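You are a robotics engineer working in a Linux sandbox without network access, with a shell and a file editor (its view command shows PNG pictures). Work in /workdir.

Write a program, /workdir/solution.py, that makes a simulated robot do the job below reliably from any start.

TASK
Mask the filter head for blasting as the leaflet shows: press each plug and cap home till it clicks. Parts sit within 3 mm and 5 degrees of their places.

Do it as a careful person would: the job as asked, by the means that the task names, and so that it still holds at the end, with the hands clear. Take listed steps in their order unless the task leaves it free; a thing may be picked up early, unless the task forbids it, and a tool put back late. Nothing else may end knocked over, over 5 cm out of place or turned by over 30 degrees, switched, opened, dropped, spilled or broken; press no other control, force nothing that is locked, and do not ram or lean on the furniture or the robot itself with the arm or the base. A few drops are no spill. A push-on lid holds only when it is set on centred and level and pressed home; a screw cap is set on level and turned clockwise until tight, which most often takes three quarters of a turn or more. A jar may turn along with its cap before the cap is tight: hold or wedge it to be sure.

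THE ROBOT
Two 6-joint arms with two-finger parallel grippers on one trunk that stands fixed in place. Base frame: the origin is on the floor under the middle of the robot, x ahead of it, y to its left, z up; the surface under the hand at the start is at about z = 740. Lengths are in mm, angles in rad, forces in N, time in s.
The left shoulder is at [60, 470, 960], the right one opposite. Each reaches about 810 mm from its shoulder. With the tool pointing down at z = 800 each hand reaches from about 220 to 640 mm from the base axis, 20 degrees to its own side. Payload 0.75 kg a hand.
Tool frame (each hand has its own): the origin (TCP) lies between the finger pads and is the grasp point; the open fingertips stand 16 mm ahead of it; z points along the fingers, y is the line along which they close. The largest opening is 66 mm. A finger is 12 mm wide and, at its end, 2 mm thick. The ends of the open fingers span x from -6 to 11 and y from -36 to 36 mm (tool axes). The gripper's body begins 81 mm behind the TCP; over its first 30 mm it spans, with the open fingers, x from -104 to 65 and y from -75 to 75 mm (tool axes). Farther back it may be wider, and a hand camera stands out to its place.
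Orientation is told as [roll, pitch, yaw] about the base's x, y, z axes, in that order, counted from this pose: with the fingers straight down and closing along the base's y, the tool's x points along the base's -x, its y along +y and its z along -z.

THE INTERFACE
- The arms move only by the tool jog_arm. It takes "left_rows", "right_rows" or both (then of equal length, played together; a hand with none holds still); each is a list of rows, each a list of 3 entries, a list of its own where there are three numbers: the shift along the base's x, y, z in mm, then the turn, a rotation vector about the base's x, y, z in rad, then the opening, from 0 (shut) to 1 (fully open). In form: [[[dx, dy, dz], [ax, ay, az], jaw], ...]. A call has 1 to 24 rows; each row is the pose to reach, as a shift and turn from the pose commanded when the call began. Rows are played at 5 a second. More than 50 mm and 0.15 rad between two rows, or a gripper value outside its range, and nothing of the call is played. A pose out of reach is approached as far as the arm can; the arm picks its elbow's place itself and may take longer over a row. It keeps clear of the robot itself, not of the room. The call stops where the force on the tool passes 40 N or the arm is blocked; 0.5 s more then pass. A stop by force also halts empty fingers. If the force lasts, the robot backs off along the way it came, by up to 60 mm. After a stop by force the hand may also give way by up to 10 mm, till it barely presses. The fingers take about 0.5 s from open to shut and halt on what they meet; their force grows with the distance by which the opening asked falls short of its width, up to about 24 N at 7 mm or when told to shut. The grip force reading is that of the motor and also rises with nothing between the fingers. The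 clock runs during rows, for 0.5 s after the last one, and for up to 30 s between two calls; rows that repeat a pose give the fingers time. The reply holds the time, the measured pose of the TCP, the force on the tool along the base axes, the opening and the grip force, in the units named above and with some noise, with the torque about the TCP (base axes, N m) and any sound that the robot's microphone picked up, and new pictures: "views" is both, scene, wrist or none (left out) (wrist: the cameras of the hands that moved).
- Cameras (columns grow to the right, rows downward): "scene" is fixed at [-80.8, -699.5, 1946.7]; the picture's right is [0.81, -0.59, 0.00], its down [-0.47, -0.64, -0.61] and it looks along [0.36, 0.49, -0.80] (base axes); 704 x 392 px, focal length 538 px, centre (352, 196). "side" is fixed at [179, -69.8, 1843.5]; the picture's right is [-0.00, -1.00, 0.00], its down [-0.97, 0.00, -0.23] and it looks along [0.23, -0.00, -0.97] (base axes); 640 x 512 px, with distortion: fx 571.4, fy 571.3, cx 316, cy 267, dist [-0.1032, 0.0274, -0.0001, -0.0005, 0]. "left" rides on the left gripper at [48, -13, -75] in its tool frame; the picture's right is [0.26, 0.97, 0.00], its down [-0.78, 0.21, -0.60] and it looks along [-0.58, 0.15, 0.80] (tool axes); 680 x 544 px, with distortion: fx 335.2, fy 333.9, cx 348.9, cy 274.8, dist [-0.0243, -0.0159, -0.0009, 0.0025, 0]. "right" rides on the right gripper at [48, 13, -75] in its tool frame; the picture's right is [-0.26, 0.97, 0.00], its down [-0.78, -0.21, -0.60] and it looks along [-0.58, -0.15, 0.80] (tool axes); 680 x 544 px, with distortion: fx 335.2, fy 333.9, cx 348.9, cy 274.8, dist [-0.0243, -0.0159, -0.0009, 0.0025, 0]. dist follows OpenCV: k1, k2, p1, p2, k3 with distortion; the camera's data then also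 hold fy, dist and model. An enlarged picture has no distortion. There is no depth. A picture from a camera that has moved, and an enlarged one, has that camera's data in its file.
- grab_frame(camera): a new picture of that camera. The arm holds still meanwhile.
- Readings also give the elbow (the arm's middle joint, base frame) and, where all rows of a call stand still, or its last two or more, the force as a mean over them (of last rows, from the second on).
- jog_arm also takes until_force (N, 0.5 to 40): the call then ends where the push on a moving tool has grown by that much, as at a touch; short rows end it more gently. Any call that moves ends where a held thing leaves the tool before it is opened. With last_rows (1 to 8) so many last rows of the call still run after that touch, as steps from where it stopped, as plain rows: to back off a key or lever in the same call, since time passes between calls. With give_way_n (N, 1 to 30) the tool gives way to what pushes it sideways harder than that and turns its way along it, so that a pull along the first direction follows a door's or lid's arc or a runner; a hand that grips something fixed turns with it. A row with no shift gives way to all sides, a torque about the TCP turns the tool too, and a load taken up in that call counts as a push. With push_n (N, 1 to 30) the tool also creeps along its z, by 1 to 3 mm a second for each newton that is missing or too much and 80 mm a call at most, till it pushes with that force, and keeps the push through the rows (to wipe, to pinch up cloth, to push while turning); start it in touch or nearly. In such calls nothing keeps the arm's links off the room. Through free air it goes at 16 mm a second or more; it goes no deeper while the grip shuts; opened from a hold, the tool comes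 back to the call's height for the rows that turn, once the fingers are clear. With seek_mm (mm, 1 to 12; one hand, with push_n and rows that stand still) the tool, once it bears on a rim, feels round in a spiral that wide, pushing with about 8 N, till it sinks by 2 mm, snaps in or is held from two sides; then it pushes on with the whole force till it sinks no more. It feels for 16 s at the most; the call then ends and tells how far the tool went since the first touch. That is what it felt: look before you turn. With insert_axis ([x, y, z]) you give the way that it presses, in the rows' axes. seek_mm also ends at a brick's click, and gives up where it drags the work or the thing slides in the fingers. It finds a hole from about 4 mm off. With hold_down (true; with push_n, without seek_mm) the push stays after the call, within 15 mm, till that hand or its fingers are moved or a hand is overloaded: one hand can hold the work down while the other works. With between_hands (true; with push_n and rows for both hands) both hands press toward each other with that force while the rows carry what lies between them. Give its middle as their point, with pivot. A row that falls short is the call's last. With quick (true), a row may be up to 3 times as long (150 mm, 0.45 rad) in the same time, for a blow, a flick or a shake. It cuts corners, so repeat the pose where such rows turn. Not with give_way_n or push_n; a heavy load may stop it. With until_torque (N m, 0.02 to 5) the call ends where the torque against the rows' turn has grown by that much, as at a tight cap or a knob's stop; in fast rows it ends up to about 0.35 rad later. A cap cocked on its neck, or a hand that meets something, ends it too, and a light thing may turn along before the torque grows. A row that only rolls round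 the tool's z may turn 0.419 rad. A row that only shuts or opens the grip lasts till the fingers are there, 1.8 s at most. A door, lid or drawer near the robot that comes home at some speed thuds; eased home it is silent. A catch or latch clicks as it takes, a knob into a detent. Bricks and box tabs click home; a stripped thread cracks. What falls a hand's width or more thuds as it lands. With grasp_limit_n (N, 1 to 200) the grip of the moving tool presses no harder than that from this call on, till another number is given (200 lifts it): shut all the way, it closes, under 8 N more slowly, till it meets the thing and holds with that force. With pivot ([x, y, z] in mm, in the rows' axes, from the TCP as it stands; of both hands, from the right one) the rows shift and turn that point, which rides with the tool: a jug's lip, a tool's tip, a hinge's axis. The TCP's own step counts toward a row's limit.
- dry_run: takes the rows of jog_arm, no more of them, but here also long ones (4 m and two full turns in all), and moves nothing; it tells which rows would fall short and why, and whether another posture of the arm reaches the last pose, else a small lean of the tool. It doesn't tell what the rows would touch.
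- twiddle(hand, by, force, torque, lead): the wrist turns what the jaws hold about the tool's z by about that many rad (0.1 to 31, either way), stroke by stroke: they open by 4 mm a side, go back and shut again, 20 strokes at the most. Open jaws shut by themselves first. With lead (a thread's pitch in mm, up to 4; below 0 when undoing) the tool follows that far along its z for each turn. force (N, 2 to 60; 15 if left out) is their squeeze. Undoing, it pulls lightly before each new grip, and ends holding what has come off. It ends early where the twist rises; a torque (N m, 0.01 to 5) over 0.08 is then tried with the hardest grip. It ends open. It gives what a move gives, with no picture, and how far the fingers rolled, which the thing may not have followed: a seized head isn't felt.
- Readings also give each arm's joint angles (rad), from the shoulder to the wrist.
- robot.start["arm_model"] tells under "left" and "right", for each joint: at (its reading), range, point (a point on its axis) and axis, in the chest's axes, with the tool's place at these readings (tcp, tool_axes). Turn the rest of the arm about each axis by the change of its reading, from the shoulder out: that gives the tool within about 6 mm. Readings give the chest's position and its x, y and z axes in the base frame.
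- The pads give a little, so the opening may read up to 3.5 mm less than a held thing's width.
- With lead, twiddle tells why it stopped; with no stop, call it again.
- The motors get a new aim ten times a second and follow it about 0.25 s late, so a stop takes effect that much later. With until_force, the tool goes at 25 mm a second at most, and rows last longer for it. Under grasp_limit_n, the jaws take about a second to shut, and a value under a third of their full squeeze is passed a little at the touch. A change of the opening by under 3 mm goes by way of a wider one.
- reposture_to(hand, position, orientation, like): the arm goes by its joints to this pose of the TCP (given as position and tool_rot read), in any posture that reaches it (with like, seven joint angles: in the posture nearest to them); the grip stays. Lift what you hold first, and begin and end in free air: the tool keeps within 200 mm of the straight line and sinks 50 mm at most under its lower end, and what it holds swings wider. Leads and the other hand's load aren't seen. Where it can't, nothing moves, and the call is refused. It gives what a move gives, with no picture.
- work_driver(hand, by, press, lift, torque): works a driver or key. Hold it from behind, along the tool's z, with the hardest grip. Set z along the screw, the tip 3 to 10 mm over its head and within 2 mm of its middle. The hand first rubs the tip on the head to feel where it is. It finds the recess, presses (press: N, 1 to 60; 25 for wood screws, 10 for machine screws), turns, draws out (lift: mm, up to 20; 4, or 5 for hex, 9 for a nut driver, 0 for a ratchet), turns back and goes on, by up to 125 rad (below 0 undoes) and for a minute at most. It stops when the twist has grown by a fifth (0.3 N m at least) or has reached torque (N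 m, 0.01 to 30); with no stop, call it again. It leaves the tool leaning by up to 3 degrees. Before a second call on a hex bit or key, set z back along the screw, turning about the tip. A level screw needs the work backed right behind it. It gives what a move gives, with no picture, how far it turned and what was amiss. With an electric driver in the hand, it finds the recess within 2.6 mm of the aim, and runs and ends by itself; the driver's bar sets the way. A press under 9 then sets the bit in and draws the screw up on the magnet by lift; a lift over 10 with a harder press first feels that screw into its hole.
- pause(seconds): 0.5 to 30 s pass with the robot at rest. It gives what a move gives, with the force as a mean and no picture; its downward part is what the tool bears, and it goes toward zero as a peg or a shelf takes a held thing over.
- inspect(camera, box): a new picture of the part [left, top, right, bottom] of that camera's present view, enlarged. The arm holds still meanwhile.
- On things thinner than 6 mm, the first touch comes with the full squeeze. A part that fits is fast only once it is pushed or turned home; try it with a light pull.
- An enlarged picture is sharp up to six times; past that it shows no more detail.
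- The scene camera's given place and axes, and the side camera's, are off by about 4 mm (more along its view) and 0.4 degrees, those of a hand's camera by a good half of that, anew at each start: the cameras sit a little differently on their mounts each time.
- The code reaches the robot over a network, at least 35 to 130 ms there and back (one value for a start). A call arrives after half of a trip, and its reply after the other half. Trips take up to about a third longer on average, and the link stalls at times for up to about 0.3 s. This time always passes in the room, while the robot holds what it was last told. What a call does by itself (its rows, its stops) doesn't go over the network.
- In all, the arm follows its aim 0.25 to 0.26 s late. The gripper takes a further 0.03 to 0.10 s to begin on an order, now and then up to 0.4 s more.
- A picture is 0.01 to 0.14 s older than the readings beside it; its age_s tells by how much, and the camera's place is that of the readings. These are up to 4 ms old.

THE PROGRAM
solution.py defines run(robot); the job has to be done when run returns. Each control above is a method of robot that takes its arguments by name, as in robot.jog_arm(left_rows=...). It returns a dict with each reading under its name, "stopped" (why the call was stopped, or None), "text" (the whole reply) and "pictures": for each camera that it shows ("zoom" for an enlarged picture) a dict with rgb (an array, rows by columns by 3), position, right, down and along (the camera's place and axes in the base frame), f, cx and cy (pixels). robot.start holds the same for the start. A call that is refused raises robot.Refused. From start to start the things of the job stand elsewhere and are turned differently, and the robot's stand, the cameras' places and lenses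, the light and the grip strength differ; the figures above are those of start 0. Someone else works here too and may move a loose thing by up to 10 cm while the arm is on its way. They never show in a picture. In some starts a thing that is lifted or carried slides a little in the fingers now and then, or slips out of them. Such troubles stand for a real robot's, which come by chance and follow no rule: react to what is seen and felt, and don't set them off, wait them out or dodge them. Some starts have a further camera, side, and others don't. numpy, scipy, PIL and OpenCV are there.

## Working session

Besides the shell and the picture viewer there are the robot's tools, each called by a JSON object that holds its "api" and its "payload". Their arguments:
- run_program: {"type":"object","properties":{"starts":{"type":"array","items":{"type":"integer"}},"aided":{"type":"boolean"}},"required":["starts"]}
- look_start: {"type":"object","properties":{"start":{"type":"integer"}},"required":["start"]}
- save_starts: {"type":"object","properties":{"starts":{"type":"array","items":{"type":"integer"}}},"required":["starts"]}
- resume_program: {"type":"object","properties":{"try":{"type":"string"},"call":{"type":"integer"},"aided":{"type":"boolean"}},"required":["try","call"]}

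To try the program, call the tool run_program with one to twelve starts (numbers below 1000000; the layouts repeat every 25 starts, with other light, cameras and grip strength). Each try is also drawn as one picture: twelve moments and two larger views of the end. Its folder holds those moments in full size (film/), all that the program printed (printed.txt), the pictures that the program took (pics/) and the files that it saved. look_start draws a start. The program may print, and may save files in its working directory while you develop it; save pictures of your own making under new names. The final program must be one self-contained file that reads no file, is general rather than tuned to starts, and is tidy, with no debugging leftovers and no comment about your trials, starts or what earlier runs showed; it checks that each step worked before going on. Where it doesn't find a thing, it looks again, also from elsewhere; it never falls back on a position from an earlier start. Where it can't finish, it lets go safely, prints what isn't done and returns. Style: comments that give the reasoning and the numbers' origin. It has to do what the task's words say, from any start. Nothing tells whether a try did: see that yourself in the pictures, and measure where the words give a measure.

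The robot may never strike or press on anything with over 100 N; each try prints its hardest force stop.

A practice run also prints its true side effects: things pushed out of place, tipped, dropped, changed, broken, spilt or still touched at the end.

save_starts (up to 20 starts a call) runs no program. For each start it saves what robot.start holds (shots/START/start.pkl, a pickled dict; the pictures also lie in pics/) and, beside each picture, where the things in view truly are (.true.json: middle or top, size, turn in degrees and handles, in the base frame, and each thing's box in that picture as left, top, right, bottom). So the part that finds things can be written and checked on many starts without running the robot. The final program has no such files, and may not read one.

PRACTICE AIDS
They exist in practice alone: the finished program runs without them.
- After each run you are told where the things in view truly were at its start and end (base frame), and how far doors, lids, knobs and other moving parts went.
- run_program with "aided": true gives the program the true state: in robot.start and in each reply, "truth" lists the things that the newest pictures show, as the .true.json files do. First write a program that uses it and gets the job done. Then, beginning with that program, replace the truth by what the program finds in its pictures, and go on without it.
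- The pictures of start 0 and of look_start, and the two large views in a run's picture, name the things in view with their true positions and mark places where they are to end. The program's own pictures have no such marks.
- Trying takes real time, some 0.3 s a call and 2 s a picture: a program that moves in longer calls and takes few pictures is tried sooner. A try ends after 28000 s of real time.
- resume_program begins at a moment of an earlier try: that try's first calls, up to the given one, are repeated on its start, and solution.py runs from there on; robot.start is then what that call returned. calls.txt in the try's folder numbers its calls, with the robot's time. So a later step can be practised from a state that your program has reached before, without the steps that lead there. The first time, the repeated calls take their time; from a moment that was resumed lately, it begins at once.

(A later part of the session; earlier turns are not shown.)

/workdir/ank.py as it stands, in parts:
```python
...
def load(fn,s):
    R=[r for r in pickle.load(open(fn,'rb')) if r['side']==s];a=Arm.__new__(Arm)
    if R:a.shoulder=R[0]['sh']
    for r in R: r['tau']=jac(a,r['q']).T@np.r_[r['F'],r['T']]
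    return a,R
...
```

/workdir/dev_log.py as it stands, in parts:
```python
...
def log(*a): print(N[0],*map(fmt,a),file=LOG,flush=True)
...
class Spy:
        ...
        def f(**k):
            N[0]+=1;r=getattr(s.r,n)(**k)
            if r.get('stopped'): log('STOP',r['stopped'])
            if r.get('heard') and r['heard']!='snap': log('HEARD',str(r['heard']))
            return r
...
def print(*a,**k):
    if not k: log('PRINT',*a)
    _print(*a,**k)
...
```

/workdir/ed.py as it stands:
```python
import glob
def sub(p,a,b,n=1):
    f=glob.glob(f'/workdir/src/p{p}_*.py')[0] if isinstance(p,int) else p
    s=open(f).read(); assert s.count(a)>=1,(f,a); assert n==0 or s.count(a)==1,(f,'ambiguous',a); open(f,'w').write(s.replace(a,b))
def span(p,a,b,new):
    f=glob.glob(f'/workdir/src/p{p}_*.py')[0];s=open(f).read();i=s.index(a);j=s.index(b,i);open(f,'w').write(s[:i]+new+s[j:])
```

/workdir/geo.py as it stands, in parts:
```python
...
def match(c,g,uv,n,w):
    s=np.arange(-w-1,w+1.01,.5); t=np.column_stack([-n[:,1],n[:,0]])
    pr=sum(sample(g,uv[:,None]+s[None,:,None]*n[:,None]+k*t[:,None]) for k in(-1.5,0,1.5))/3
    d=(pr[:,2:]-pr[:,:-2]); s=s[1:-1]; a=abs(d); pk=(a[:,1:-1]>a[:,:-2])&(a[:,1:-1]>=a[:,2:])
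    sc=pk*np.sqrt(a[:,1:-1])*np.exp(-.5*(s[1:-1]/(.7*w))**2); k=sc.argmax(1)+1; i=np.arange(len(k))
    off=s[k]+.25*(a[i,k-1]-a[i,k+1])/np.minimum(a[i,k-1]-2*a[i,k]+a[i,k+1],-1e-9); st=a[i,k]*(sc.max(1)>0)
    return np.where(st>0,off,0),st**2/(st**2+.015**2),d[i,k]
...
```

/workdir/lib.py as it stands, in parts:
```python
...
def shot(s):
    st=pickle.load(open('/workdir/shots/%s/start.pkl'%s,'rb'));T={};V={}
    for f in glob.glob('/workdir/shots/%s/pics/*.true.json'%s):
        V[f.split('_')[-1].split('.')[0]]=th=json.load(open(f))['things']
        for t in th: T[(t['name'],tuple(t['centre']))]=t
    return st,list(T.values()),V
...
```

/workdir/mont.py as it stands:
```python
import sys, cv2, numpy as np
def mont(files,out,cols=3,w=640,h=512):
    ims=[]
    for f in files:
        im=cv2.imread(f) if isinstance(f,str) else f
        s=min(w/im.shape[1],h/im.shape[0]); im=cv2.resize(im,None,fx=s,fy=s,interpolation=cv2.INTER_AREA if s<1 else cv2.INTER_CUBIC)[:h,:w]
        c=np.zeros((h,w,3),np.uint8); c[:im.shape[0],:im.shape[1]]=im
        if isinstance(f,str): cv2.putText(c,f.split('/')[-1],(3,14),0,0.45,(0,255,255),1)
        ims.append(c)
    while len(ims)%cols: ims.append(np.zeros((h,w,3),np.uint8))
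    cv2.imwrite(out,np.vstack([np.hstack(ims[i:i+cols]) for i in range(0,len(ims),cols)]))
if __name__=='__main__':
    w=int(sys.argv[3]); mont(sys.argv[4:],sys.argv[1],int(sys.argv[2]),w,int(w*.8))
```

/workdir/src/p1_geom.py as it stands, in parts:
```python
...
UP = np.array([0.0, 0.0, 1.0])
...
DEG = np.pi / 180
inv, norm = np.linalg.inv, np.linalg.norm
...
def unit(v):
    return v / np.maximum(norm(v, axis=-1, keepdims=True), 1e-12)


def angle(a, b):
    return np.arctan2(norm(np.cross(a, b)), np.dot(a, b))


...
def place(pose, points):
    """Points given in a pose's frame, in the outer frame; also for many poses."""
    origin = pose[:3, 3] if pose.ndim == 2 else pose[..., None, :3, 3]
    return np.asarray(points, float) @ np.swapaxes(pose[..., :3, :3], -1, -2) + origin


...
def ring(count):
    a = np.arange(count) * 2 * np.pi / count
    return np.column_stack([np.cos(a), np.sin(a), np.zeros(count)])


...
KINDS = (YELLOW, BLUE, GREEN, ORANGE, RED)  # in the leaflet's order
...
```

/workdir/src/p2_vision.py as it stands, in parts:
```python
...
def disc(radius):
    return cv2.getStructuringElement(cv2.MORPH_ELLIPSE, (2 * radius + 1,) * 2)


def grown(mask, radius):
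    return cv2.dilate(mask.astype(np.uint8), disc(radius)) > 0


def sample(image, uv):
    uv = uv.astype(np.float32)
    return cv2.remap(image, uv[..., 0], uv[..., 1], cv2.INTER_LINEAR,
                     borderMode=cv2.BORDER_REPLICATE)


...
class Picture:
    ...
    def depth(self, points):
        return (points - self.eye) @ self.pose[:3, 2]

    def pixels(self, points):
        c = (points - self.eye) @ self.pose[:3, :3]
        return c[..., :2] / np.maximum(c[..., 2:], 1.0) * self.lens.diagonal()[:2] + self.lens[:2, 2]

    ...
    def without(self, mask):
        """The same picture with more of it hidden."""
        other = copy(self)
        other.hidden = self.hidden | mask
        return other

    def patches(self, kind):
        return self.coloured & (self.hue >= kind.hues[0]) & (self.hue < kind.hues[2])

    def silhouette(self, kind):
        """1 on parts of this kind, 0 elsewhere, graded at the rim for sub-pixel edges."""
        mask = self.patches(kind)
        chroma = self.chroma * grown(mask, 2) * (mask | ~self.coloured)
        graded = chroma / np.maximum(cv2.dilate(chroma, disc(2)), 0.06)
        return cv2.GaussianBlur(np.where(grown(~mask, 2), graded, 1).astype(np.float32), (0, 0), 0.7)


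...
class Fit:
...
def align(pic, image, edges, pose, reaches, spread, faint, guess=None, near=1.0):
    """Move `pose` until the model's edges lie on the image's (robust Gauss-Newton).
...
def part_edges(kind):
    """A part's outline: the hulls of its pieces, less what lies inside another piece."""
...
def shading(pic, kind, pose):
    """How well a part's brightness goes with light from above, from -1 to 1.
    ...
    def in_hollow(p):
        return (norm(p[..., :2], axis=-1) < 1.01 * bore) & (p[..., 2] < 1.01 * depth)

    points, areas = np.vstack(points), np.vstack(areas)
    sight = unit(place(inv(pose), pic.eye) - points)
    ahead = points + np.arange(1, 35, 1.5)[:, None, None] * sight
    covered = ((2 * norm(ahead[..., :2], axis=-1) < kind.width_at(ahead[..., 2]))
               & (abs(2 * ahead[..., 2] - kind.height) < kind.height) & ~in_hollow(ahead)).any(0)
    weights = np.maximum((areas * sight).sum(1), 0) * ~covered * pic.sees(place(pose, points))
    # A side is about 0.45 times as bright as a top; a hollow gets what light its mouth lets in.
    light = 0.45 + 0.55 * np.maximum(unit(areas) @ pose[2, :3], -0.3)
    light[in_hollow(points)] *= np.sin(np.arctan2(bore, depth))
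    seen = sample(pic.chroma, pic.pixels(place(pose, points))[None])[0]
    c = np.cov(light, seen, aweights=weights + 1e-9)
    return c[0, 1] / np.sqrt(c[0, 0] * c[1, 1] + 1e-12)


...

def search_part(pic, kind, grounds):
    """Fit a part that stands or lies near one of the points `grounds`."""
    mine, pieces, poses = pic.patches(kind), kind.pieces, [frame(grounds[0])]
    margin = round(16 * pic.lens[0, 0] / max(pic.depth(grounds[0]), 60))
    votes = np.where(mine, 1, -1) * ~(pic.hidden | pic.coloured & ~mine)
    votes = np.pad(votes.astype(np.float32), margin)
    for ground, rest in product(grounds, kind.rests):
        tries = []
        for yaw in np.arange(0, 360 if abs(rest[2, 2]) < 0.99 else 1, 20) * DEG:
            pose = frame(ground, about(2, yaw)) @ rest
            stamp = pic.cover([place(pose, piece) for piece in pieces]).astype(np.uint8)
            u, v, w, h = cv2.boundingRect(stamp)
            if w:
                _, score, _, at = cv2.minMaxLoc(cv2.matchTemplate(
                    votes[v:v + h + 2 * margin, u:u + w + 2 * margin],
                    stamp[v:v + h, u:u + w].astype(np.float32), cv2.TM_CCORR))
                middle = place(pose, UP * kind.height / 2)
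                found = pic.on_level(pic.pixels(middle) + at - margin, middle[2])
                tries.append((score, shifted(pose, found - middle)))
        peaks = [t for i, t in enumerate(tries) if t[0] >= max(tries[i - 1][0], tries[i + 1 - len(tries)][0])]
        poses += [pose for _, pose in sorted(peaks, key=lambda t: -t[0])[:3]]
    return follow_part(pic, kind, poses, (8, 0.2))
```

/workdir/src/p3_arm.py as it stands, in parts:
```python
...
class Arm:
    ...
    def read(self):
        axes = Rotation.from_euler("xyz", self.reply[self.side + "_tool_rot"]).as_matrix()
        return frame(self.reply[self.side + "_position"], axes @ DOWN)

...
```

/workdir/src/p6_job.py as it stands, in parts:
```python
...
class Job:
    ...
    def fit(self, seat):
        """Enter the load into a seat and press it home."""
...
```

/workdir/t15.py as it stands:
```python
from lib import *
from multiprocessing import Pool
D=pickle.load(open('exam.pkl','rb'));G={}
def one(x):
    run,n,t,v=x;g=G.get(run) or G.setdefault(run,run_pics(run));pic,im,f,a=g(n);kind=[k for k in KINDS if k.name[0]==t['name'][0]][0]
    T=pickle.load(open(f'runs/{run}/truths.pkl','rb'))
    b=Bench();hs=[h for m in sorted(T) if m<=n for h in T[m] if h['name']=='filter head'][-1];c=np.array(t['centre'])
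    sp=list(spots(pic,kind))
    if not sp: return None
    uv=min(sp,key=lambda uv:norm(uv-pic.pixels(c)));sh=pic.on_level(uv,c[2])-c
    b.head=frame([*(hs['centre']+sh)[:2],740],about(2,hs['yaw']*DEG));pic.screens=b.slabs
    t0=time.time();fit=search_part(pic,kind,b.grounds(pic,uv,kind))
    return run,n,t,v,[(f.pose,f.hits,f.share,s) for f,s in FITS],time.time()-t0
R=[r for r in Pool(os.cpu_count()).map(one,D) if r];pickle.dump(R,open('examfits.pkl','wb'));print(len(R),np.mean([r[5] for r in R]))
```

View /workdir/v/a.png

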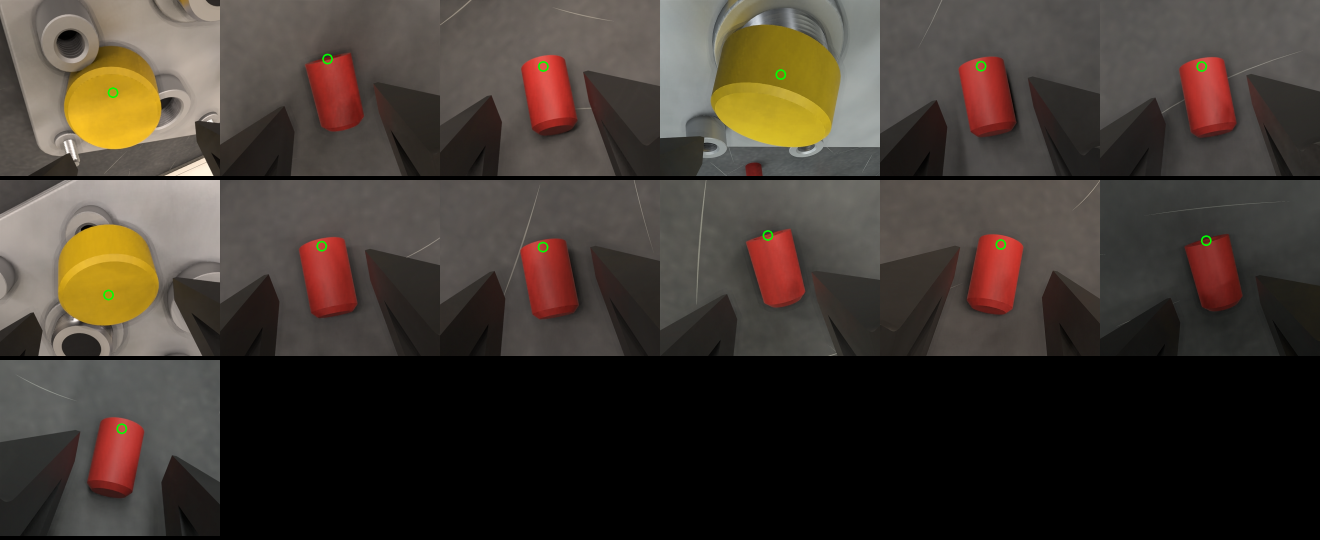

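```bash
cd /workdir && cat > e6.py <<'E'
from ed import *
span(2,'    # A side is about 0.45','def search_part','''    # A face turned from the lamp is a third as bright; a hollow gets what its mouth lets in.
    lamps = unit(np.vstack([UP, UP + ring(8)])) @ pose[:3, :3]
    lights = 0.3 + 0.7 * np.maximum(lamps @ unit(areas).T, 0)
    lights[:, in_hollow(points)] *= np.sin(np.arctan2(bore, depth))
    c = np.cov(sample(pic.chroma, pic.pixels(place(pose, points))[None]), lights, aweights=weights + 1e-9)
    return (c[0] / np.sqrt(c[0, 0] * c.diagonal() + 1e-12))[1:].max()


def follow_part(pic, kind, poses, spread, reach=4.0, weight=lambda pose: 1):
    """The best fit of a part's outline, from each of `poses`, `reach` mm off at most."""
    image, edges, fits = pic.silhouette(kind), part_edges(kind), []
    pic = pic.without(grown(cv2.erode(np.uint8(pic.coloured & ~pic.patches(kind)), disc(2)), 4))
    for pose in poses:
        scale = pic.lens[0, 0] / max(pic.depth(pose[:3, 3]), 40)  # pixels per mm
        reaches = np.maximum(scale * np.r_[reach * np.array([1, 1, 0.7, 0.5]), 1.4, 1, 0.7, 0.7], 2)
        # The knobs' flutes are 0.5 mm deep, so an outline is good to half of that.
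        fits.append(align(pic, image, edges, pose, reaches, spread, 0.08, near=max(0.8, 0.3 * scale)))
    FITS[:]=[(f,shading(pic,kind,f.pose)) for f in fits]
    return max(fits, key=lambda fit: fit.hits * fit.share * weight(fit.pose))
FITS=[]

''')
sub(2,'''    return follow_part(pic, kind, poses, (8, 0.2))
''','''
    def likelihood(pose):
        return (1.3 if pose[2, 2] > 0.85 else 1) / (1.2 - shading(pic, kind, pose))  # most stand upright

    return follow_part(pic, kind, poses, (8, 0.2), weight=likelihood)
''')
E
python3 e6.py; cat >> t14.py <<'E'
for d in sorted(glob.glob('runs/02[23]_*')):
    run=d[5:];L=open(d+'/log.txt').read().split('\n');head=None
    for i,l in enumerate(L[:-1]):
        if '> advance' in l: name=l.split('advance ')[1]
        m=re.match(r'(\d+)\s+follow_part = Fit<(\S+) (\S+) (\S+) t(\S+)> (\d+) (\S+)',l)
        if m and 'route' in L[i+1] and int(m.group(1))<(600 if run!='023_start31' else 150):
            n=int(m.group(1));v=np.array([float(x) for x in m.groups()[1:]])
            D.append((run,n,dict(name=name,tilt=round(v[3]),centre=[v[0],v[1],round(v[2])+12]),v))
pickle.dump(D,open('exam.pkl','wb'))
E
python3 t14.py; python3 - <<'E'
s=open('/workdir/t15.py').read()
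s=s.replace("""    T=pickle.load(open(f'runs/{run}/truths.pkl','rb'))
""","""    T=pickle.load(open(f'runs/{run}/truths.pkl','rb')) if run>'027' else {0:shot(int(run.split('start')[1])%25)[1]}
""")
open('/workdir/t15.py','w').write(s)
E
cat > t16.py <<'E'
from lib import *
R=pickle.load(open('examfits.pkl','rb'))
tl=lambda p:angle(p[:3,2],UP)/DEG
sc=lambda f:f[1]*f[2]*(1.3 if f[0][2,2]>.85 else 1)/(1.2-f[3])
for run,n,t,v,F,_ in R:
    F=sorted(F,key=lambda f:-sc(f));b=F[0];o=[f for f in F if angle(f[0][:3,2],b[0][:3,2])>.5][0]
    if abs(tl(b[0])-t['tilt'])>15 or sc(o)>.7*sc(b) or b[2]<.6: print(run[:3],run[9:],n,t['name'][0],t['tilt'],t['centre'][2],'|',*['t%d %d %.2f s%.2f |'%(tl(f[0]),*f[1:]) for f in(b,o)],round(sc(o)/sc(b),2))
E
python3 t15.py; python3 t16.py
```

```text
228
50
548 0.14675387892409833
027 10 421 r 180 752.0 | t177 105 0.85 s0.76 | t2 116 0.85 s0.45 | 0.84
027 10 538 r 180 752.0 | t176 108 0.90 s0.68 | t4 120 0.90 s0.27 | 0.8
027 10 673 r 180 752.0 | t177 88 0.73 s0.74 | t2 96 0.72 s0.33 | 0.74
027 10 843 r 180 752.0 | t175 110 0.90 s0.65 | t6 121 0.90 s0.31 | 0.89
027 10 954 r 180 752.0 | t176 109 0.90 s0.72 | t4 120 0.90 s0.30 | 0.76
027 10 1032 r 180 752.0 | t176 110 0.90 s0.70 | t5 121 0.90 s0.29 | 0.79
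027 10 1112 r 180 752.0 | t176 109 0.90 s0.73 | t4 120 0.90 s0.27 | 0.73
027 10 1194 r 180 752.0 | t176 108 0.90 s0.70 | t3 120 0.90 s0.32 | 0.82
027 10 1274 r 180 752.0 | t175 110 0.90 s0.66 | t4 119 0.88 s0.34 | 0.87
027 10 1446 r 180 752.0 | t176 107 0.88 s0.70 | t4 119 0.88 s0.31 | 0.81
027 10 1524 r 180 752.0 | t176 108 0.89 s0.73 | t4 120 0.89 s0.29 | 0.76
027 11 43 y 21 784.0 | t25 118 0.69 s0.57 | t160 124 0.82 s0.34 | 0.7
027 15 640 r 90 748.0 | t87 117 0.90 s0.92 | t88 119 0.86 s0.87 | 0.83
027 15 868 r 90 748.0 | t88 120 0.88 s0.82 | t85 111 0.81 s0.82 | 0.85
027 17 771 r 98 772.0 | t96 96 0.84 s0.80 | t84 88 0.86 s0.73 | 0.8
027 17 812 r 90 748.0 | t89 124 0.91 s0.88 | t83 117 0.85 s0.88 | 0.88
027 17 917 r 0 777.0 | t6 37 0.40 s0.35 | t100 41 0.31 s0.28 | 0.6
027 18 181 g 105 752.0 | t103 80 0.67 s0.76 | t74 86 0.67 s0.64 | 0.86
027 31 359 b 180 778.0 | t176 34 0.56 s0.61 | t7 40 0.54 s0.18 | 0.86
027 31 1039 r 180 752.0 | t4 120 0.86 s0.34 | t174 107 0.83 s0.57 | 0.9
027 31 1132 r 90 748.0 | t90 117 0.89 s0.93 | t86 112 0.80 s0.92 | 0.86
027 31 1161 r 180 752.0 | t176 108 0.86 s0.68 | t3 123 0.89 s0.28 | 0.87
027 31 1349 r 180 752.0 | t175 106 0.88 s0.67 | t5 117 0.87 s0.29 | 0.84
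027 31 1902 r 180 752.0 | t177 108 0.90 s0.72 | t2 120 0.90 s0.27 | 0.73
027 31 2178 r 180 752.0 | t176 107 0.89 s0.75 | t4 119 0.89 s0.33 | 0.74
027 31 2277 r 180 752.0 | t177 105 0.88 s0.77 | t2 116 0.88 s0.33 | 0.72
027 31 2470 r 180 752.0 | t176 106 0.88 s0.68 | t4 118 0.89 s0.19 | 0.75
027 31 2846 r 180 752.0 | t176 100 0.83 s0.77 | t4 113 0.84 s0.32 | 0.73
027 31 2939 r 180 752.0 | t176 104 0.86 s0.71 | t3 118 0.88 s0.22 | 0.75
027 31 3216 r 180 752.0 | t177 102 0.85 s0.78 | t2 117 0.88 s0.29 | 0.72
027 31 3302 r 180 752.0 | t177 101 0.84 s0.76 | t3 114 0.86 s0.30 | 0.74
027 31 3394 r 180 752.0 | t175 107 0.88 s0.76 | t4 118 0.88 s0.32 | 0.72
022 12 362 r 107 766 | t0 99 0.71 s0.91 | t106 113 0.82 s0.61 | 0.49
022 24 79 b 18 754 | t17 72 0.56 s0.39 | t104 44 0.34 s0.38 | 0.28
023 20 127 g 81 762 | t1 69 0.60 s0.69 | t81 68 0.62 s0.40 | 0.5
023 27 126 g 57 756 | t7 80 0.63 s0.67 | t57 73 0.61 s0.43 | 0.47
023 27 134 g 60 757 | t7 73 0.58 s0.69 | t59 71 0.61 s0.43 | 0.52
023 41 105 g 64 755 | t103 71 0.61 s0.80 | t63 81 0.65 s0.50 | 0.69
```

```bash
cd /workdir && python3 - <<'E'
from ed import *
sub(2,'(1.3 if pose','(1.15 if pose')
E
python3 -c "
from lib import *
print([(t['name'],t['tilt']) for t in shot(41)[1] if t['tilt']>5])
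for k in KINDS: print(k.name,[(round(angle(p[:3,2],UP)/DEG),round(p[2,3],1)) for p in k.rests])"
F='alight|survey|find_head|grip 66|recover|see_head'
awk '$1>=130 && $1<=260' runs/027_start17/log.txt | grep -v -E "$F" | cut -c1-180 | head -40; echo; grep -n -A14 "DROP green" runs/027_start17/log.txt | grep -v -E "$F"| cut -c1-180; awk '$1>=440 && $1<=500' runs/027_start17/log.txt | grep -v -E "$F" | cut -c1-180 | head -20; echo;  awk '$1>=765 && $1<=775 || $1>=895' runs/027_start17/log.txt | grep -v -E "$F" | cut -c1-180 | head -50
```

```text
[('green masking plug', 104)]
yellow spigot cap [(0, np.float64(-0.0)), (90, np.float64(23.5)), (180, np.float64(21.0))]
blue plug [(0, np.float64(-0.0)), (63, np.float64(10.5)), (112, np.float64(21.5)), (180, np.float64(32.0))]
green plug [(0, np.float64(-0.0)), (65, np.float64(6.7)), (105, np.float64(15.8)), (180, np.float64(32.0))]
orange plug [(0, np.float64(-0.0)), (65, np.float64(4.0)), (101, np.float64(11.9)), (180, np.float64(32.0))]
red stud cap [(0, np.float64(-0.0)), (90, np.float64(8.0)), (180, np.float64(24.0))]
139 > advance blue plug
139   route = Move 6.2 left <598.4 154.1 778.5 t160.0> q[-0.6 1. 0.8 0.3 1. -0.9] -> None <295.0 45.0 740.0 t0.0>
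143 PRINT After 2 parts: the blue plug isn't where it was seen
153 > advance blue plug
153   route = Move inf left <585.1 131.2 761.5 t101.0> q[-0.5 1.6 0.2 -0.7 2.6 2.4] -> (74, 0) <510.6 -141.8 765.0 t0.0>
155   follow_part = Fit<578.4 131.3 756.4 t110.8> 76 0.77
155   route = Move inf left <585.8 130.2 760.7 t100.8> q[-0.5 1.6 0.2 -0.7 2.6 2.5] -> (74, 0) <510.6 -141.8 765.0 t0.0>
155 PRINT After 2 parts: there is no way to take the blue plug to its seat
165 > advance blue plug
165   route = Move inf left <585.8 130.2 760.7 t100.8> q[-0.5 1.6 0.2 -0.7 2.6 2.5] -> (74, 0) <510.7 -141.9 765.0 t0.0>
167   follow_part = Fit<577.4 131.3 757.4 t110.4> 73 0.75
167   route = Move inf left <584.7 130.0 761.7 t100.4> q[-0.5 1.6 0.2 -0.7 2.7 2.5] -> (74, 0) <510.7 -141.9 765.0 t0.0>
167 PRINT After 2 parts: there is no way to take the blue plug to its seat
177 > advance blue plug
177   route = Move inf left <584.7 130.0 761.7 t100.4> q[-0.5 1.6 0.2 -0.7 2.7 2.5] -> (74, 0) <510.6 -141.9 765.0 t0.0>
179   follow_part = Fit<578.3 131.1 756.6 t111.0> 76 0.78
179   route = Move inf left <585.6 130.1 760.8 t101.1> q[-0.5 1.6 0.2 -0.7 2.6 2.6] -> (74, 0) <510.6 -141.9 765.0 t0.0>
179 PRINT After 2 parts: there is no way to take the blue plug to its seat
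189 > advance blue plug
189   route = Move inf left <585.6 130.1 760.8 t101.1> q[-0.5 1.6 0.2 -0.7 2.6 2.6] -> (74, 0) <510.6 -141.9 765.0 t0.0>
191   follow_part = Fit<578.4 131.3 756.6 t110.5> 78 0.78
191   route = Move inf left <585.7 129.9 760.8 t100.6> q[-0.5 1.6 0.2 -0.7 2.6 2.3] -> (74, 0) <510.6 -141.9 765.0 t0.0>
191 PRINT After 2 parts: there is no way to take the blue plug to its seat
201 > advance blue plug
201   route = Move inf left <585.7 129.9 760.8 t100.6> q[-0.5 1.6 0.2 -0.7 2.6 2.3] -> (74, 0) <510.6 -141.8 765.0 t0.0>
203   follow_part = Fit<578.2 131.3 756.7 t110.7> 77 0.78
203   route = Move inf left <585.5 130.3 760.9 t100.8> q[-0.5 1.6 0.2 -0.7 2.7 2.6] -> (74, 0) <510.6 -141.8 765.0 t0.0>
203 PRINT After 2 parts: there is no way to take the blue plug to its seat
213 > advance blue plug
213   route = Move inf left <585.5 130.3 760.9 t100.8> q[-0.5 1.6 0.2 -0.7 2.7 2.6] -> (74, 0) <510.7 -141.9 765.0 t0.0>
215   follow_part = Fit<578.1 131.3 757.0 t110.8> 76 0.79
215   route = Move inf left <585.4 130.0 761.2 t100.9> q[-0.5 1.6 0.2 -0.7 2.6 2.4] -> (74, 0) <510.7 -141.9 765.0 t0.0>
215 PRINT After 2 parts: there is no way to take the blue plug to its seat
225 > advance blue plug
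225   route = Move inf left <585.4 130.0 761.2 t100.9> q[-0.5 1.6 0.2 -0.7 2.6 2.4] -> (74, 0) <510.6 -141.8 765.0 t0.0>
227   follow_part = Fit<577.8 131.3 757.1 t110.2> 77 0.79
227   route = Move inf left <585.2 130.2 761.2 t100.3> q[-0.5 1.6 0.2 -0.7 2.7 2.6] -> (74, 0) <510.6 -141.8 765.0 t0.0>
227 PRINT After 2 parts: there is no way to take the blue plug to its seat
237 > advance blue plug
237   route = Move inf left <585.2 130.2 761.2 t100.3> q[-0.5 1.6 0.2 -0.7 2.7 2.6] -> (74, 0) <510.6 -141.8 765.0 t0.0>

222:286 DROP green plug [462. -20.5 850.2]
223-286 PRINT After 2 parts: let slip on purpose
228-297 > advance green plug
229-297   route = Move 0.8 left <375.9 380.6 778.5 t160.0> q[-0.4 0.3 2.4 0.8 0.4 -1.7] -> (-48, 54) <484.4 -11.0 765.0 t0.0>
230-299   follow_part = Fit<368.8 373.6 735.9 t0.8> 93 0.87
231-299   route = Move 0.3 left <366.1 371.5 778.5 t160.0> q[-0.5 0.3 2.4 0.8 0.4 -1.8] -> (-48, 54) <484.4 -11.0 765.0 t0.0>
232-299 > pick g<366.8 371.9 740.0 t0.0> <366.1 371.5 778.5 t160.0>
234-302   follow_part = Fit<367.6 372.7 738.1 t0.4> 104 0.88
236-305   lower = None [ 0.1 -0.4 -0.6]
447 > advance green plug
447   route = Move inf left <465.4 11.7 780.1 t93.4> q[-0.6 1.6 0.2 -1.2 2.4 1.8] -> (48, 54) <540.0 -90.1 765.0 t0.0>
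450   follow_part = Fit<457.2 12.7 777.7 t104.7> 93 0.72
450   route = Move inf left <465.0 12.5 781.2 t94.7> q[-0.7 1.6 0.2 -1.2 2.4 2. ] -> (48, 54) <540.0 -90.1 765.0 t0.0>
450 PRINT After 4 parts: there is no way to take the green plug to its seat
461 > advance green plug
461   route = Move inf left <465.0 12.5 781.2 t94.7> q[-0.7 1.6 0.2 -1.2 2.4 2. ] -> (48, 54) <539.9 -90.1 765.0 t0.0>
464   follow_part = Fit<457.3 12.5 777.5 t104.6> 97 0.75
464   route = Move inf left <465.1 12.1 780.9 t94.7> q[-0.6 1.6 0.2 -1.2 2.4 1.8] -> (48, 54) <539.9 -90.1 765.0 t0.0>
464 PRINT After 4 parts: there is no way to take the green plug to its seat
475 > advance green plug
475   route = Move inf left <465.1 12.1 780.9 t94.7> q[-0.6 1.6 0.2 -1.2 2.4 1.8] -> (48, 54) <540.0 -90.2 765.0 t0.0>
478   follow_part = Fit<457.1 12.7 777.7 t105.1> 90 0.70
478   route = Move inf left <464.9 12.4 781.2 t95.1> q[-0.6 1.6 0.2 -1.2 2.4 1.9] -> (48, 54) <540.0 -90.2 765.0 t0.0>
478 PRINT After 4 parts: there is no way to take the green plug to its seat
489 > advance green plug
489   route = Move inf left <464.9 12.4 781.2 t95.1> q[-0.6 1.6 0.2 -1.2 2.4 1.9] -> (48, 54) <540.0 -90.2 765.0 t0.0>
492   follow_part = Fit<457.3 12.4 777.5 t104.3> 100 0.78
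492   route = Move inf left <465.1 12.2 780.9 t94.3> q[-0.7 1.6 0.2 -1.2 2.5 2. ] -> (48, 54) <540.0 -90.2 765.0 t0.0>
492 PRINT After 4 parts: there is no way to take the green plug to its seat

766   press = None 24.7 True 8
767   grip 29.0 29.0 [-0.3 0. -0.1]
769   follow_part = Fit<359.2 -33.0 764.2 t0.4> 117 0.82
769   follow_part = Fit<359.2 -33.0 764.2 t0.5> 114 0.80
769 > advance red stud cap
769   route = Move 0.1 right <462.3 -191.0 792.5 t160.0> q[ 0.7 0.6 1.6 -0.4 0.9 1.6] -> (102, -58) <475.0 -199.4 765.0 t0.0>
771   follow_part = Fit<475.9 -200.9 767.3 t96.8> 96 0.84
771   route = Move inf left <481.2 -204.1 769.4 t86.9> q[-0.9 1.6 0.2 -1.2 2.8 2.1] -> (102, -58) <475.0 -199.4 765.0 t0.0>
771 PRINT After 7 parts: there is no way to take the red stud cap to its seat
900 > advance red stud cap
900   route = Move inf left <480.0 -196.7 733.6 t10.0> q[-1. 1.9 0.2 -3. 2.1 -2.1] -> (-102, 58) <456.8 35.2 765.0 t0.0>
904 PRINT After 9 parts: the red stud cap isn't where it was seen
914 > advance red stud cap
914   route = Move 20.4 right <454.5 -191.3 776.0 t135.5> q[ 0.9 0.7 1.9 -1.3 0.7 2.6] -> None <395.4 81.0 748.0 t90.0>
917   follow_part = Fit<484.4 -203.1 761.9 t3.1> 81 0.80
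917   route = Move 0.6 right <482.1 -202.1 792.3 t157.1> q[ 0.7 0.7 1.5 -0.5 0.9 1.7] -> (-102, 58) <456.8 35.1 765.0 t0.0>
917 > pick r<484.4 -203.1 761.9 t3.1> <482.1 -202.1 792.3 t157.1>
920   follow_part = Fit<476.8 -199.7 764.4 t0.7> 95 0.69
923   lower = None [ 0.7 -0.6 0.3]
924   grip 0.0 15.0 [-0.2 -0.1 -0.9]
926   follow_part = Fit<475.4 -200.9 809.4 t0.2> 79 0.90
926   see_load = None <10.4 -0.1 28.0 t159.3> 15.0
926 > fit (-102 58)
931   follow_part = Fit<453.9 33.8 783.3 t2.3> 76 0.86
932   follow_part = Fit<453.5 33.2 784.2 t1.2> 80 0.89
932   see_load = None <10.5 -0.1 28.0 t159.0> 15.0
940   press = None 25.2 True 8
941   grip 29.0 28.6 [ 1.3 -0.4 -0.8]
943   follow_part = Fit<452.5 34.8 764.7 t2.5> 101 0.82
943   follow_part = Fit<452.4 34.6 765.1 t2.1> 100 0.81
951 PRINT Not done: 1 x blue plug, 1 x green plug
951 real s 1813.3
```

```bash
cd /workdir && F='survey|find_head|grip 66|recover|advance'
p(){ awk -v a=$2 -v b=$3 '$1>=a && $1<=b' runs/027_start$1/log.txt | grep -v -E "$F" | sed 's/follow_part = //; s/route = Move//; s/ q\[[^]]*\]//; s/see_head = /H /' | cut -c1-130; echo; }
grep -E "PRINT|DROP" runs/027_start31/log.txt | head -22 | cut -c1-90; grep -E "PRINT" runs/027_start1[158]/log.txt | grep -v -E "purpose|no red" | cut -c10-110; p 31 120 215 | head -60
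```

```text
28 DROP yellow spigot cap [404.5 -75.2 836.5]
28 PRINT After 0 parts: let slip on purpose
90 DROP blue plug [558.3 64.4 822.2]
90 PRINT After 1 parts: let slip on purpose
117 PRINT After 1 parts: something is in the hand's way
160 PRINT After 1 parts: something is in the hand's way
199 PRINT After 1 parts: something is in the hand's way
229 PRINT After 1 parts: the blue plug isn't where it was seen
255 PRINT After 1 parts: something is in the hand's way
296 PRINT After 1 parts: something is in the hand's way
345 PRINT After 1 parts: the fingers have missed the blue plug
369 PRINT After 1 parts: as the blue plug sits in the fingers, its place is out of reach
507 DROP green plug [630.7 101.5 841.4]
507 PRINT After 3 parts: let slip on purpose
713 DROP orange plug [489.1 111.7 845.1]
713 PRINT After 6 parts: let slip on purpose
766 PRINT After 7 parts: the fingers have missed the orange plug
781 PRINT After 7 parts: there is no way to take the orange plug to its seat
796 PRINT After 7 parts: the orange plug isn't where it was seen
810 PRINT After 7 parts: the orange plug isn't where it was seen
824 PRINT After 7 parts: there is no way to take the orange plug to its seat
904 DROP red stud cap [ 529.9 -114.7 815.1]
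start11/log.txt:123 PRINT After 1 parts: something is in the hand's way
start11/log.txt:550 PRINT After 8 parts: the red stud cap doesn't enter its seat
start11/log.txt:553 PRINT After 8 parts: the red stud cap isn't seen in the fingers
start11/log.txt:659 PRINT After 10 parts: the red stud cap isn't where it was seen
start11/log.txt:1279 PRINT Not done: 1 x red stud cap
start15/log.txt:287 PRINT After 6 parts: the orange plug isn't where it was seen
start15/log.txt:312 PRINT After 6 parts: something is in the hand's way
start15/log.txt:352 PRINT After 6 parts: something is in the hand's way
start15/log.txt:391 PRINT After 6 parts: something is in the hand's way
start15/log.txt:682 PRINT After 10 parts: the red stud cap isn't seen in the fingers
start15/log.txt:722 PRINT After 10 parts: the red stud cap isn't seen in the fingers
start15/log.txt:790 PRINT After 10 parts: as the red stud cap sits in the fingers, its place is out o
start15/log.txt:793 PRINT After 10 parts: the red stud cap isn't seen in the fingers
start15/log.txt:856 PRINT After 11 parts: the red stud cap isn't where it was seen
start15/log.txt:912 PRINT All plugs and caps are home.
start18/log.txt:169 PRINT After 3 parts: the green plug has moved
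start18/log.txt:259 PRINT After 5 parts: the green plug isn't where it was seen
start18/log.txt:273 PRINT After 5 parts: the green plug isn't where it was seen
start18/log.txt:368 PRINT After 6 parts: as the orange plug sits in the fingers, its place is out of 
start18/log.txt:371 PRINT After 6 parts: as the orange plug sits in the fingers, its place is out of 
start18/log.txt:372 PRINT After 6 parts: as the orange plug sits in the fingers, its place is out of 
start18/log.txt:420 PRINT After 7 parts: the orange plug isn't where it was seen
start18/log.txt:713 PRINT All plugs and caps are home.
120   Fit<576.2 68.9 820.1 t4.1> 63 0.73
120   Fit<576.1 69.0 820.1 t4.2> 65 0.75
120   see_load = None <18.5 -0.1 33.2 t148.4> 20.8
120 > set_down
122   alight = [-1.1 2.5 -3.8]
123   alight = [-0.4 -2.4 1.6]
124   alight = [ 0.7 0.6 -0.4]
131   grip 48.0 47.5 [-0.5 0.9 -0.5]
141    0.5 left <294.8 -118.1 778.2 t154.7> -> (-74, 0) <569.1 70.3 765.0 t0.0>
144   Fit<296.3 -120.9 737.6 t0.4> 111 0.90
144    0.0 left <294.7 -117.5 778.4 t155.0> -> (-74, 0) <569.1 70.3 765.0 t0.0>
144 > pick b<295.4 -119.2 740.0 t0.0> <294.7 -117.5 778.4 t155.0>
146   alight = [ 0.1 0.7 -2.3]
147   Fit<295.9 -119.6 739.6 t0.4> 112 0.86
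148   alight = [-1. -0.6 -0.1]
149   alight = [-0.6 -1.2 1.1]
150   alight = [ 0.6 1.8 -0.3]
151   alight = [-0.2 -0.4 0.1]
153   lower = None [-0.8 1.1 1.3]
154   grip 0.0 20.7 [-0.1 -0. -0.4]
156   Fit<295.0 -118.0 812.6 t1.4> 79 0.89
156   see_load = None <12.8 0.3 36.9 t156.2> 20.7
156 > fit (-74 0)
158   H True Fit<578.8 -3.4 740.4 t0.1> 324 0.89
160 PRINT After 1 parts: something is in the hand's way
163   Fit<569.7 71.7 824.0 t15.0> 69 0.72
163   Fit<569.6 71.8 824.0 t15.2> 71 0.75
163   see_load = None <19.1 0.3 31.7 t138.2> 20.2
163 > set_down
165   alight = [-3. 4.4 -6.9]
166   alight = [ 0.4 -3.2 2.6]
167   alight = [ 1.8 -0.6 -0.7]
172   grip 48.0 47.6 [-0. 0.3 -0.1]
182    0.5 left <385.7 -89.6 781.0 t154.5> -> (-74, 0) <569.1 70.4 765.0 t0.0>
185   Fit<384.8 -93.3 737.5 t0.4> 110 0.91
185    0.0 left <382.7 -90.2 778.4 t155.0> -> (-74, 0) <569.1 70.4 765.0 t0.0>
185 > pick b<383.8 -91.7 740.0 t0.0> <382.7 -90.2 778.4 t155.0>
187   alight = [-1.2 0.4 -2.1]
188   Fit<384.8 -92.4 739.3 t0.6> 109 0.85
189   alight = [-2.5 -0.7 1.8]
190   alight = [ 0.1 -0.5 -0.5]
192   lower = None [-1.4 -0.4 -1. ]
193   grip 0.0 20.7 [-0.4 0.3 -0.1]
195   Fit<382.1 -91.3 812.9 t1.3> 81 0.89
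195   see_load = None <13.1 -0.0 34.5 t155.7> 20.6
195 > fit (-74 0)
197   H True Fit<578.2 -3.4 740.1 t0.0> 305 0.88
199 PRINT After 1 parts: something is in the hand's way
202   Fit<575.6 69.4 824.6 t1.5> 78 0.86
202   see_load = None <13.7 0.2 34.1 t154.0> 20.6
202 > set_down
204   alight = [-4.2 0.3 -3.3]
205   alight = [ 3. -0.6 0.9]
206   alight = [0.8 2. 0.3]
207   alight = [ 2.2 -0.1 0.9]
208   alight = [-0.8 0.5 -1.4]
215   grip 48.0 47.9 [ 0.4 -0.3 0.2]
```

```bash
cd /workdir && python3 - <<'E'
from lib import *
import re
# first-alight statistics per run
for d in sorted(glob.glob('runs/02[237]_*')):
    L=open(d+'/log.txt').read().split('\n');M=[];R=[]
    for i,l in enumerate(L):
        m=re.match(r'(\d+)\s+alight = \[(.*)\]',l)
        if m:
            v=[float(x) for x in m.group(2).split()]
            if '> pick' in L[i-1] or '> fit' in L[i-2] or '> set_down' in L[i-1]: M.append(v)
            else: R.append(v)
    M=np.array(M);print(d[5:],len(M),'z mean %.1f min %.1f max %.1f | xy rms %.1f max %.1f | later n %.1f rms %.1f'%(M[:,2].mean(),M[:,2].min(),M[:,2].max(),np.sqrt((M[:,:2]**2).sum(1).mean()),norm(M[:,:2],axis=1).max(),len(R)/len(M),np.sqrt((np.array(R)**2).sum(1).mean())))
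E
cat > solution.py <<'E'
def run(robot):
    s=robot.start;print(s["left_position"],s["left_tool_rot"],s["left_joint angles"],s["left_ft_force"],s["text"][:150])
E
```

```text
022_start1 24 z mean -0.7 min -3.0 max 1.3 | xy rms 1.3 max 2.2 | later n 1.7 rms 1.5
022_start12 24 z mean -1.9 min -5.1 max 0.6 | xy rms 1.8 max 3.2 | later n 3.4 rms 2.3
022_start16 26 z mean -1.8 min -5.6 max 0.7 | xy rms 1.4 max 2.7 | later n 2.3 rms 1.8
022_start19 28 z mean -1.1 min -4.5 max 0.8 | xy rms 1.3 max 2.2 | later n 1.8 rms 1.4
022_start2 24 z mean -2.5 min -6.5 max 0.1 | xy rms 1.4 max 2.3 | later n 2.7 rms 1.9
022_start21 29 z mean -1.4 min -4.4 max 1.1 | xy rms 1.5 max 3.1 | later n 2.5 rms 1.7
022_start23 26 z mean -1.4 min -4.0 max 1.2 | xy rms 1.2 max 2.3 | later n 1.8 rms 1.5
022_start24 26 z mean -2.0 min -5.2 max 1.0 | xy rms 1.7 max 3.4 | later n 2.3 rms 1.7
022_start4 26 z mean -1.2 min -4.3 max 1.0 | xy rms 1.3 max 2.5 | later n 2.0 rms 2.0
022_start5 25 z mean -1.2 min -4.3 max 0.9 | xy rms 1.1 max 1.9 | later n 2.3 rms 1.6
022_start7 26 z mean -1.2 min -3.6 max 1.5 | xy rms 1.2 max 2.1 | later n 2.3 rms 1.7
022_start8 26 z mean -1.9 min -5.7 max 0.4 | xy rms 1.5 max 2.7 | later n 2.0 rms 1.9
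023_start10 24 z mean -1.3 min -5.3 max 1.7 | xy rms 1.3 max 2.6 | later n 1.8 rms 1.5
023_start11 24 z mean -0.7 min -4.5 max 1.7 | xy rms 1.3 max 2.7 | later n 2.0 rms 1.8
023_start15 24 z mean -1.2 min -4.3 max 1.4 | xy rms 1.4 max 2.6 | later n 2.6 rms 2.1
023_start17 24 z mean -1.1 min -4.9 max 1.5 | xy rms 1.5 max 3.2 | later n 1.9 rms 1.5
023_start18 24 z mean -1.1 min -2.6 max 0.8 | xy rms 1.0 max 2.0 | later n 1.5 rms 1.0
023_start2 25 z mean -1.9 min -4.4 max 0.1 | xy rms 1.5 max 3.5 | later n 2.4 rms 1.9
023_start20 26 z mean -1.5 min -3.7 max 0.6 | xy rms 1.4 max 2.5 | later n 1.5 rms 1.1
023_start27 27 z mean -2.8 min -6.0 max 0.9 | xy rms 1.6 max 2.7 | later n 2.0 rms 1.8
023_start31 9 z mean -2.5 min -7.0 max 0.1 | xy rms 2.6 max 4.2 | later n 2.2 rms 2.4
023_start41 26 z mean -1.4 min -6.0 max 0.6 | xy rms 1.5 max 2.9 | later n 1.2 rms 1.2
023_start44 28 z mean -1.1 min -4.5 max 1.0 | xy rms 1.5 max 2.9 | later n 2.1 rms 1.7
023_start9 26 z mean -1.9 min -4.6 max 1.1 | xy rms 1.2 max 2.5 | later n 1.5 rms 1.6
027_start10 72 z mean -1.0 min -3.8 max 1.5 | xy rms 1.1 max 2.2 | later n 4.6 rms 1.3
027_start11 35 z mean -0.9 min -4.3 max 1.7 | xy rms 1.6 max 2.7 | later n 1.7 rms 1.5
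027_start15 49 z mean -1.1 min -4.1 max 1.8 | xy rms 1.4 max 2.8 | later n 2.1 rms 1.8
027_start17 30 z mean -1.6 min -5.0 max 0.8 | xy rms 1.7 max 3.7 | later n 2.4 rms 2.0
027_start18 43 z mean -1.0 min -4.1 max 0.9 | xy rms 1.2 max 2.7 | later n 1.1 rms 1.4
027_start31 136 z mean -1.4 min -6.9 max 3.5 | xy rms 2.0 max 5.3 | later n 6.3 rms 1.9
```

{"api": "resume_program", "payload": {"try": "027_start31", "call": 199, "aided": true}}

```text
start 31: the program ran to its end; ended at 373 s after 0 calls; force stops 0; side effects: mk blue0 is still touched; picture: runs/028_start31/film.png
truly, at the start (base frame, mm): filter head middle [573.0, -7.0, 761.0], turned -80.0 degrees; yellow spigot cap middle [410.0, -79.0, 750.0], turned 41.0 degrees; blue masking plug middle [363.0, 345.0, 756.0], turned 118.0 degrees; blue masking plug middle [616.0, 293.0, 756.0], turned 15.0 degrees; green masking plug middle [674.0, 206.0, 756.0], turned 11.0 degrees; green masking plug middle [398.0, 330.0, 751.0], turned 110.0 degrees; green masking plug middle [332.0, 61.0, 756.0], turned 124.0 degrees; orange masking plug middle [395.0, -11.0, 756.0], turned -71.0 degrees; orange masking plug middle [404.0, 436.0, 756.0], turned 92.0 degrees; red stud cap middle [334.0, -239.0, 752.0], turned 128.0 degrees; red stud cap middle [559.0, -179.0, 752.0], turned -156.0 degrees; red stud cap middle [499.0, -274.0, 752.0], turned -37.0 degrees; red stud cap middle [609.0, -254.0, 752.0], turned 71.0 degrees; plug block middle [515.0, 272.0, 749.0], turned -92.0 degrees
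truly, at the end (base frame, mm): filter head middle [573.0, -7.0, 761.0], turned -80.0 degrees; yellow spigot cap middle [573.0, -7.0, 777.0], turned 73.0 degrees; blue masking plug middle [569.0, 66.0, 819.0], turned 174.0 degrees; blue masking plug middle [565.0, 62.0, 786.0], turned 51.0 degrees; green masking plug middle [674.0, 206.0, 756.0], turned 11.0 degrees; green masking plug middle [398.0, 330.0, 751.0], turned 110.0 degrees; green masking plug middle [332.0, 61.0, 756.0], turned 124.0 degrees; orange masking plug middle [395.0, -11.0, 756.0], turned -71.0 degrees; orange masking plug middle [404.0, 436.0, 756.0], turned 92.0 degrees; red stud cap middle [334.0, -239.0, 752.0], turned 128.0 degrees; red stud cap middle [559.0, -179.0, 752.0], turned -156.0 degrees; red stud cap middle [499.0, -274.0, 752.0], turned -37.0 degrees; red stud cap middle [609.0, -254.0, 752.0], turned 71.0 degrees; plug block middle [515.0, 272.0, 749.0], turned -92.0 degrees; leaflet middle [851.0, 32.0, 873.0], turned -86.0 degrees
[566.1, 64.5, 837.8] [0.056, -0.459, -0.728] [0.688, 0.899, 0.0, 0.956, -0.052, 0.829, -0.002] [1.9, 1.0, 14.3] t: 373.1
left_position: [566.1, 64.5, 837.8]
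left_tool_rot: [0.056, -0.459, -0.728]
left_ft_force: [1.9, 1.0, 14.3]
left_wrist_torque: [0.19, 0.11, 0.
```

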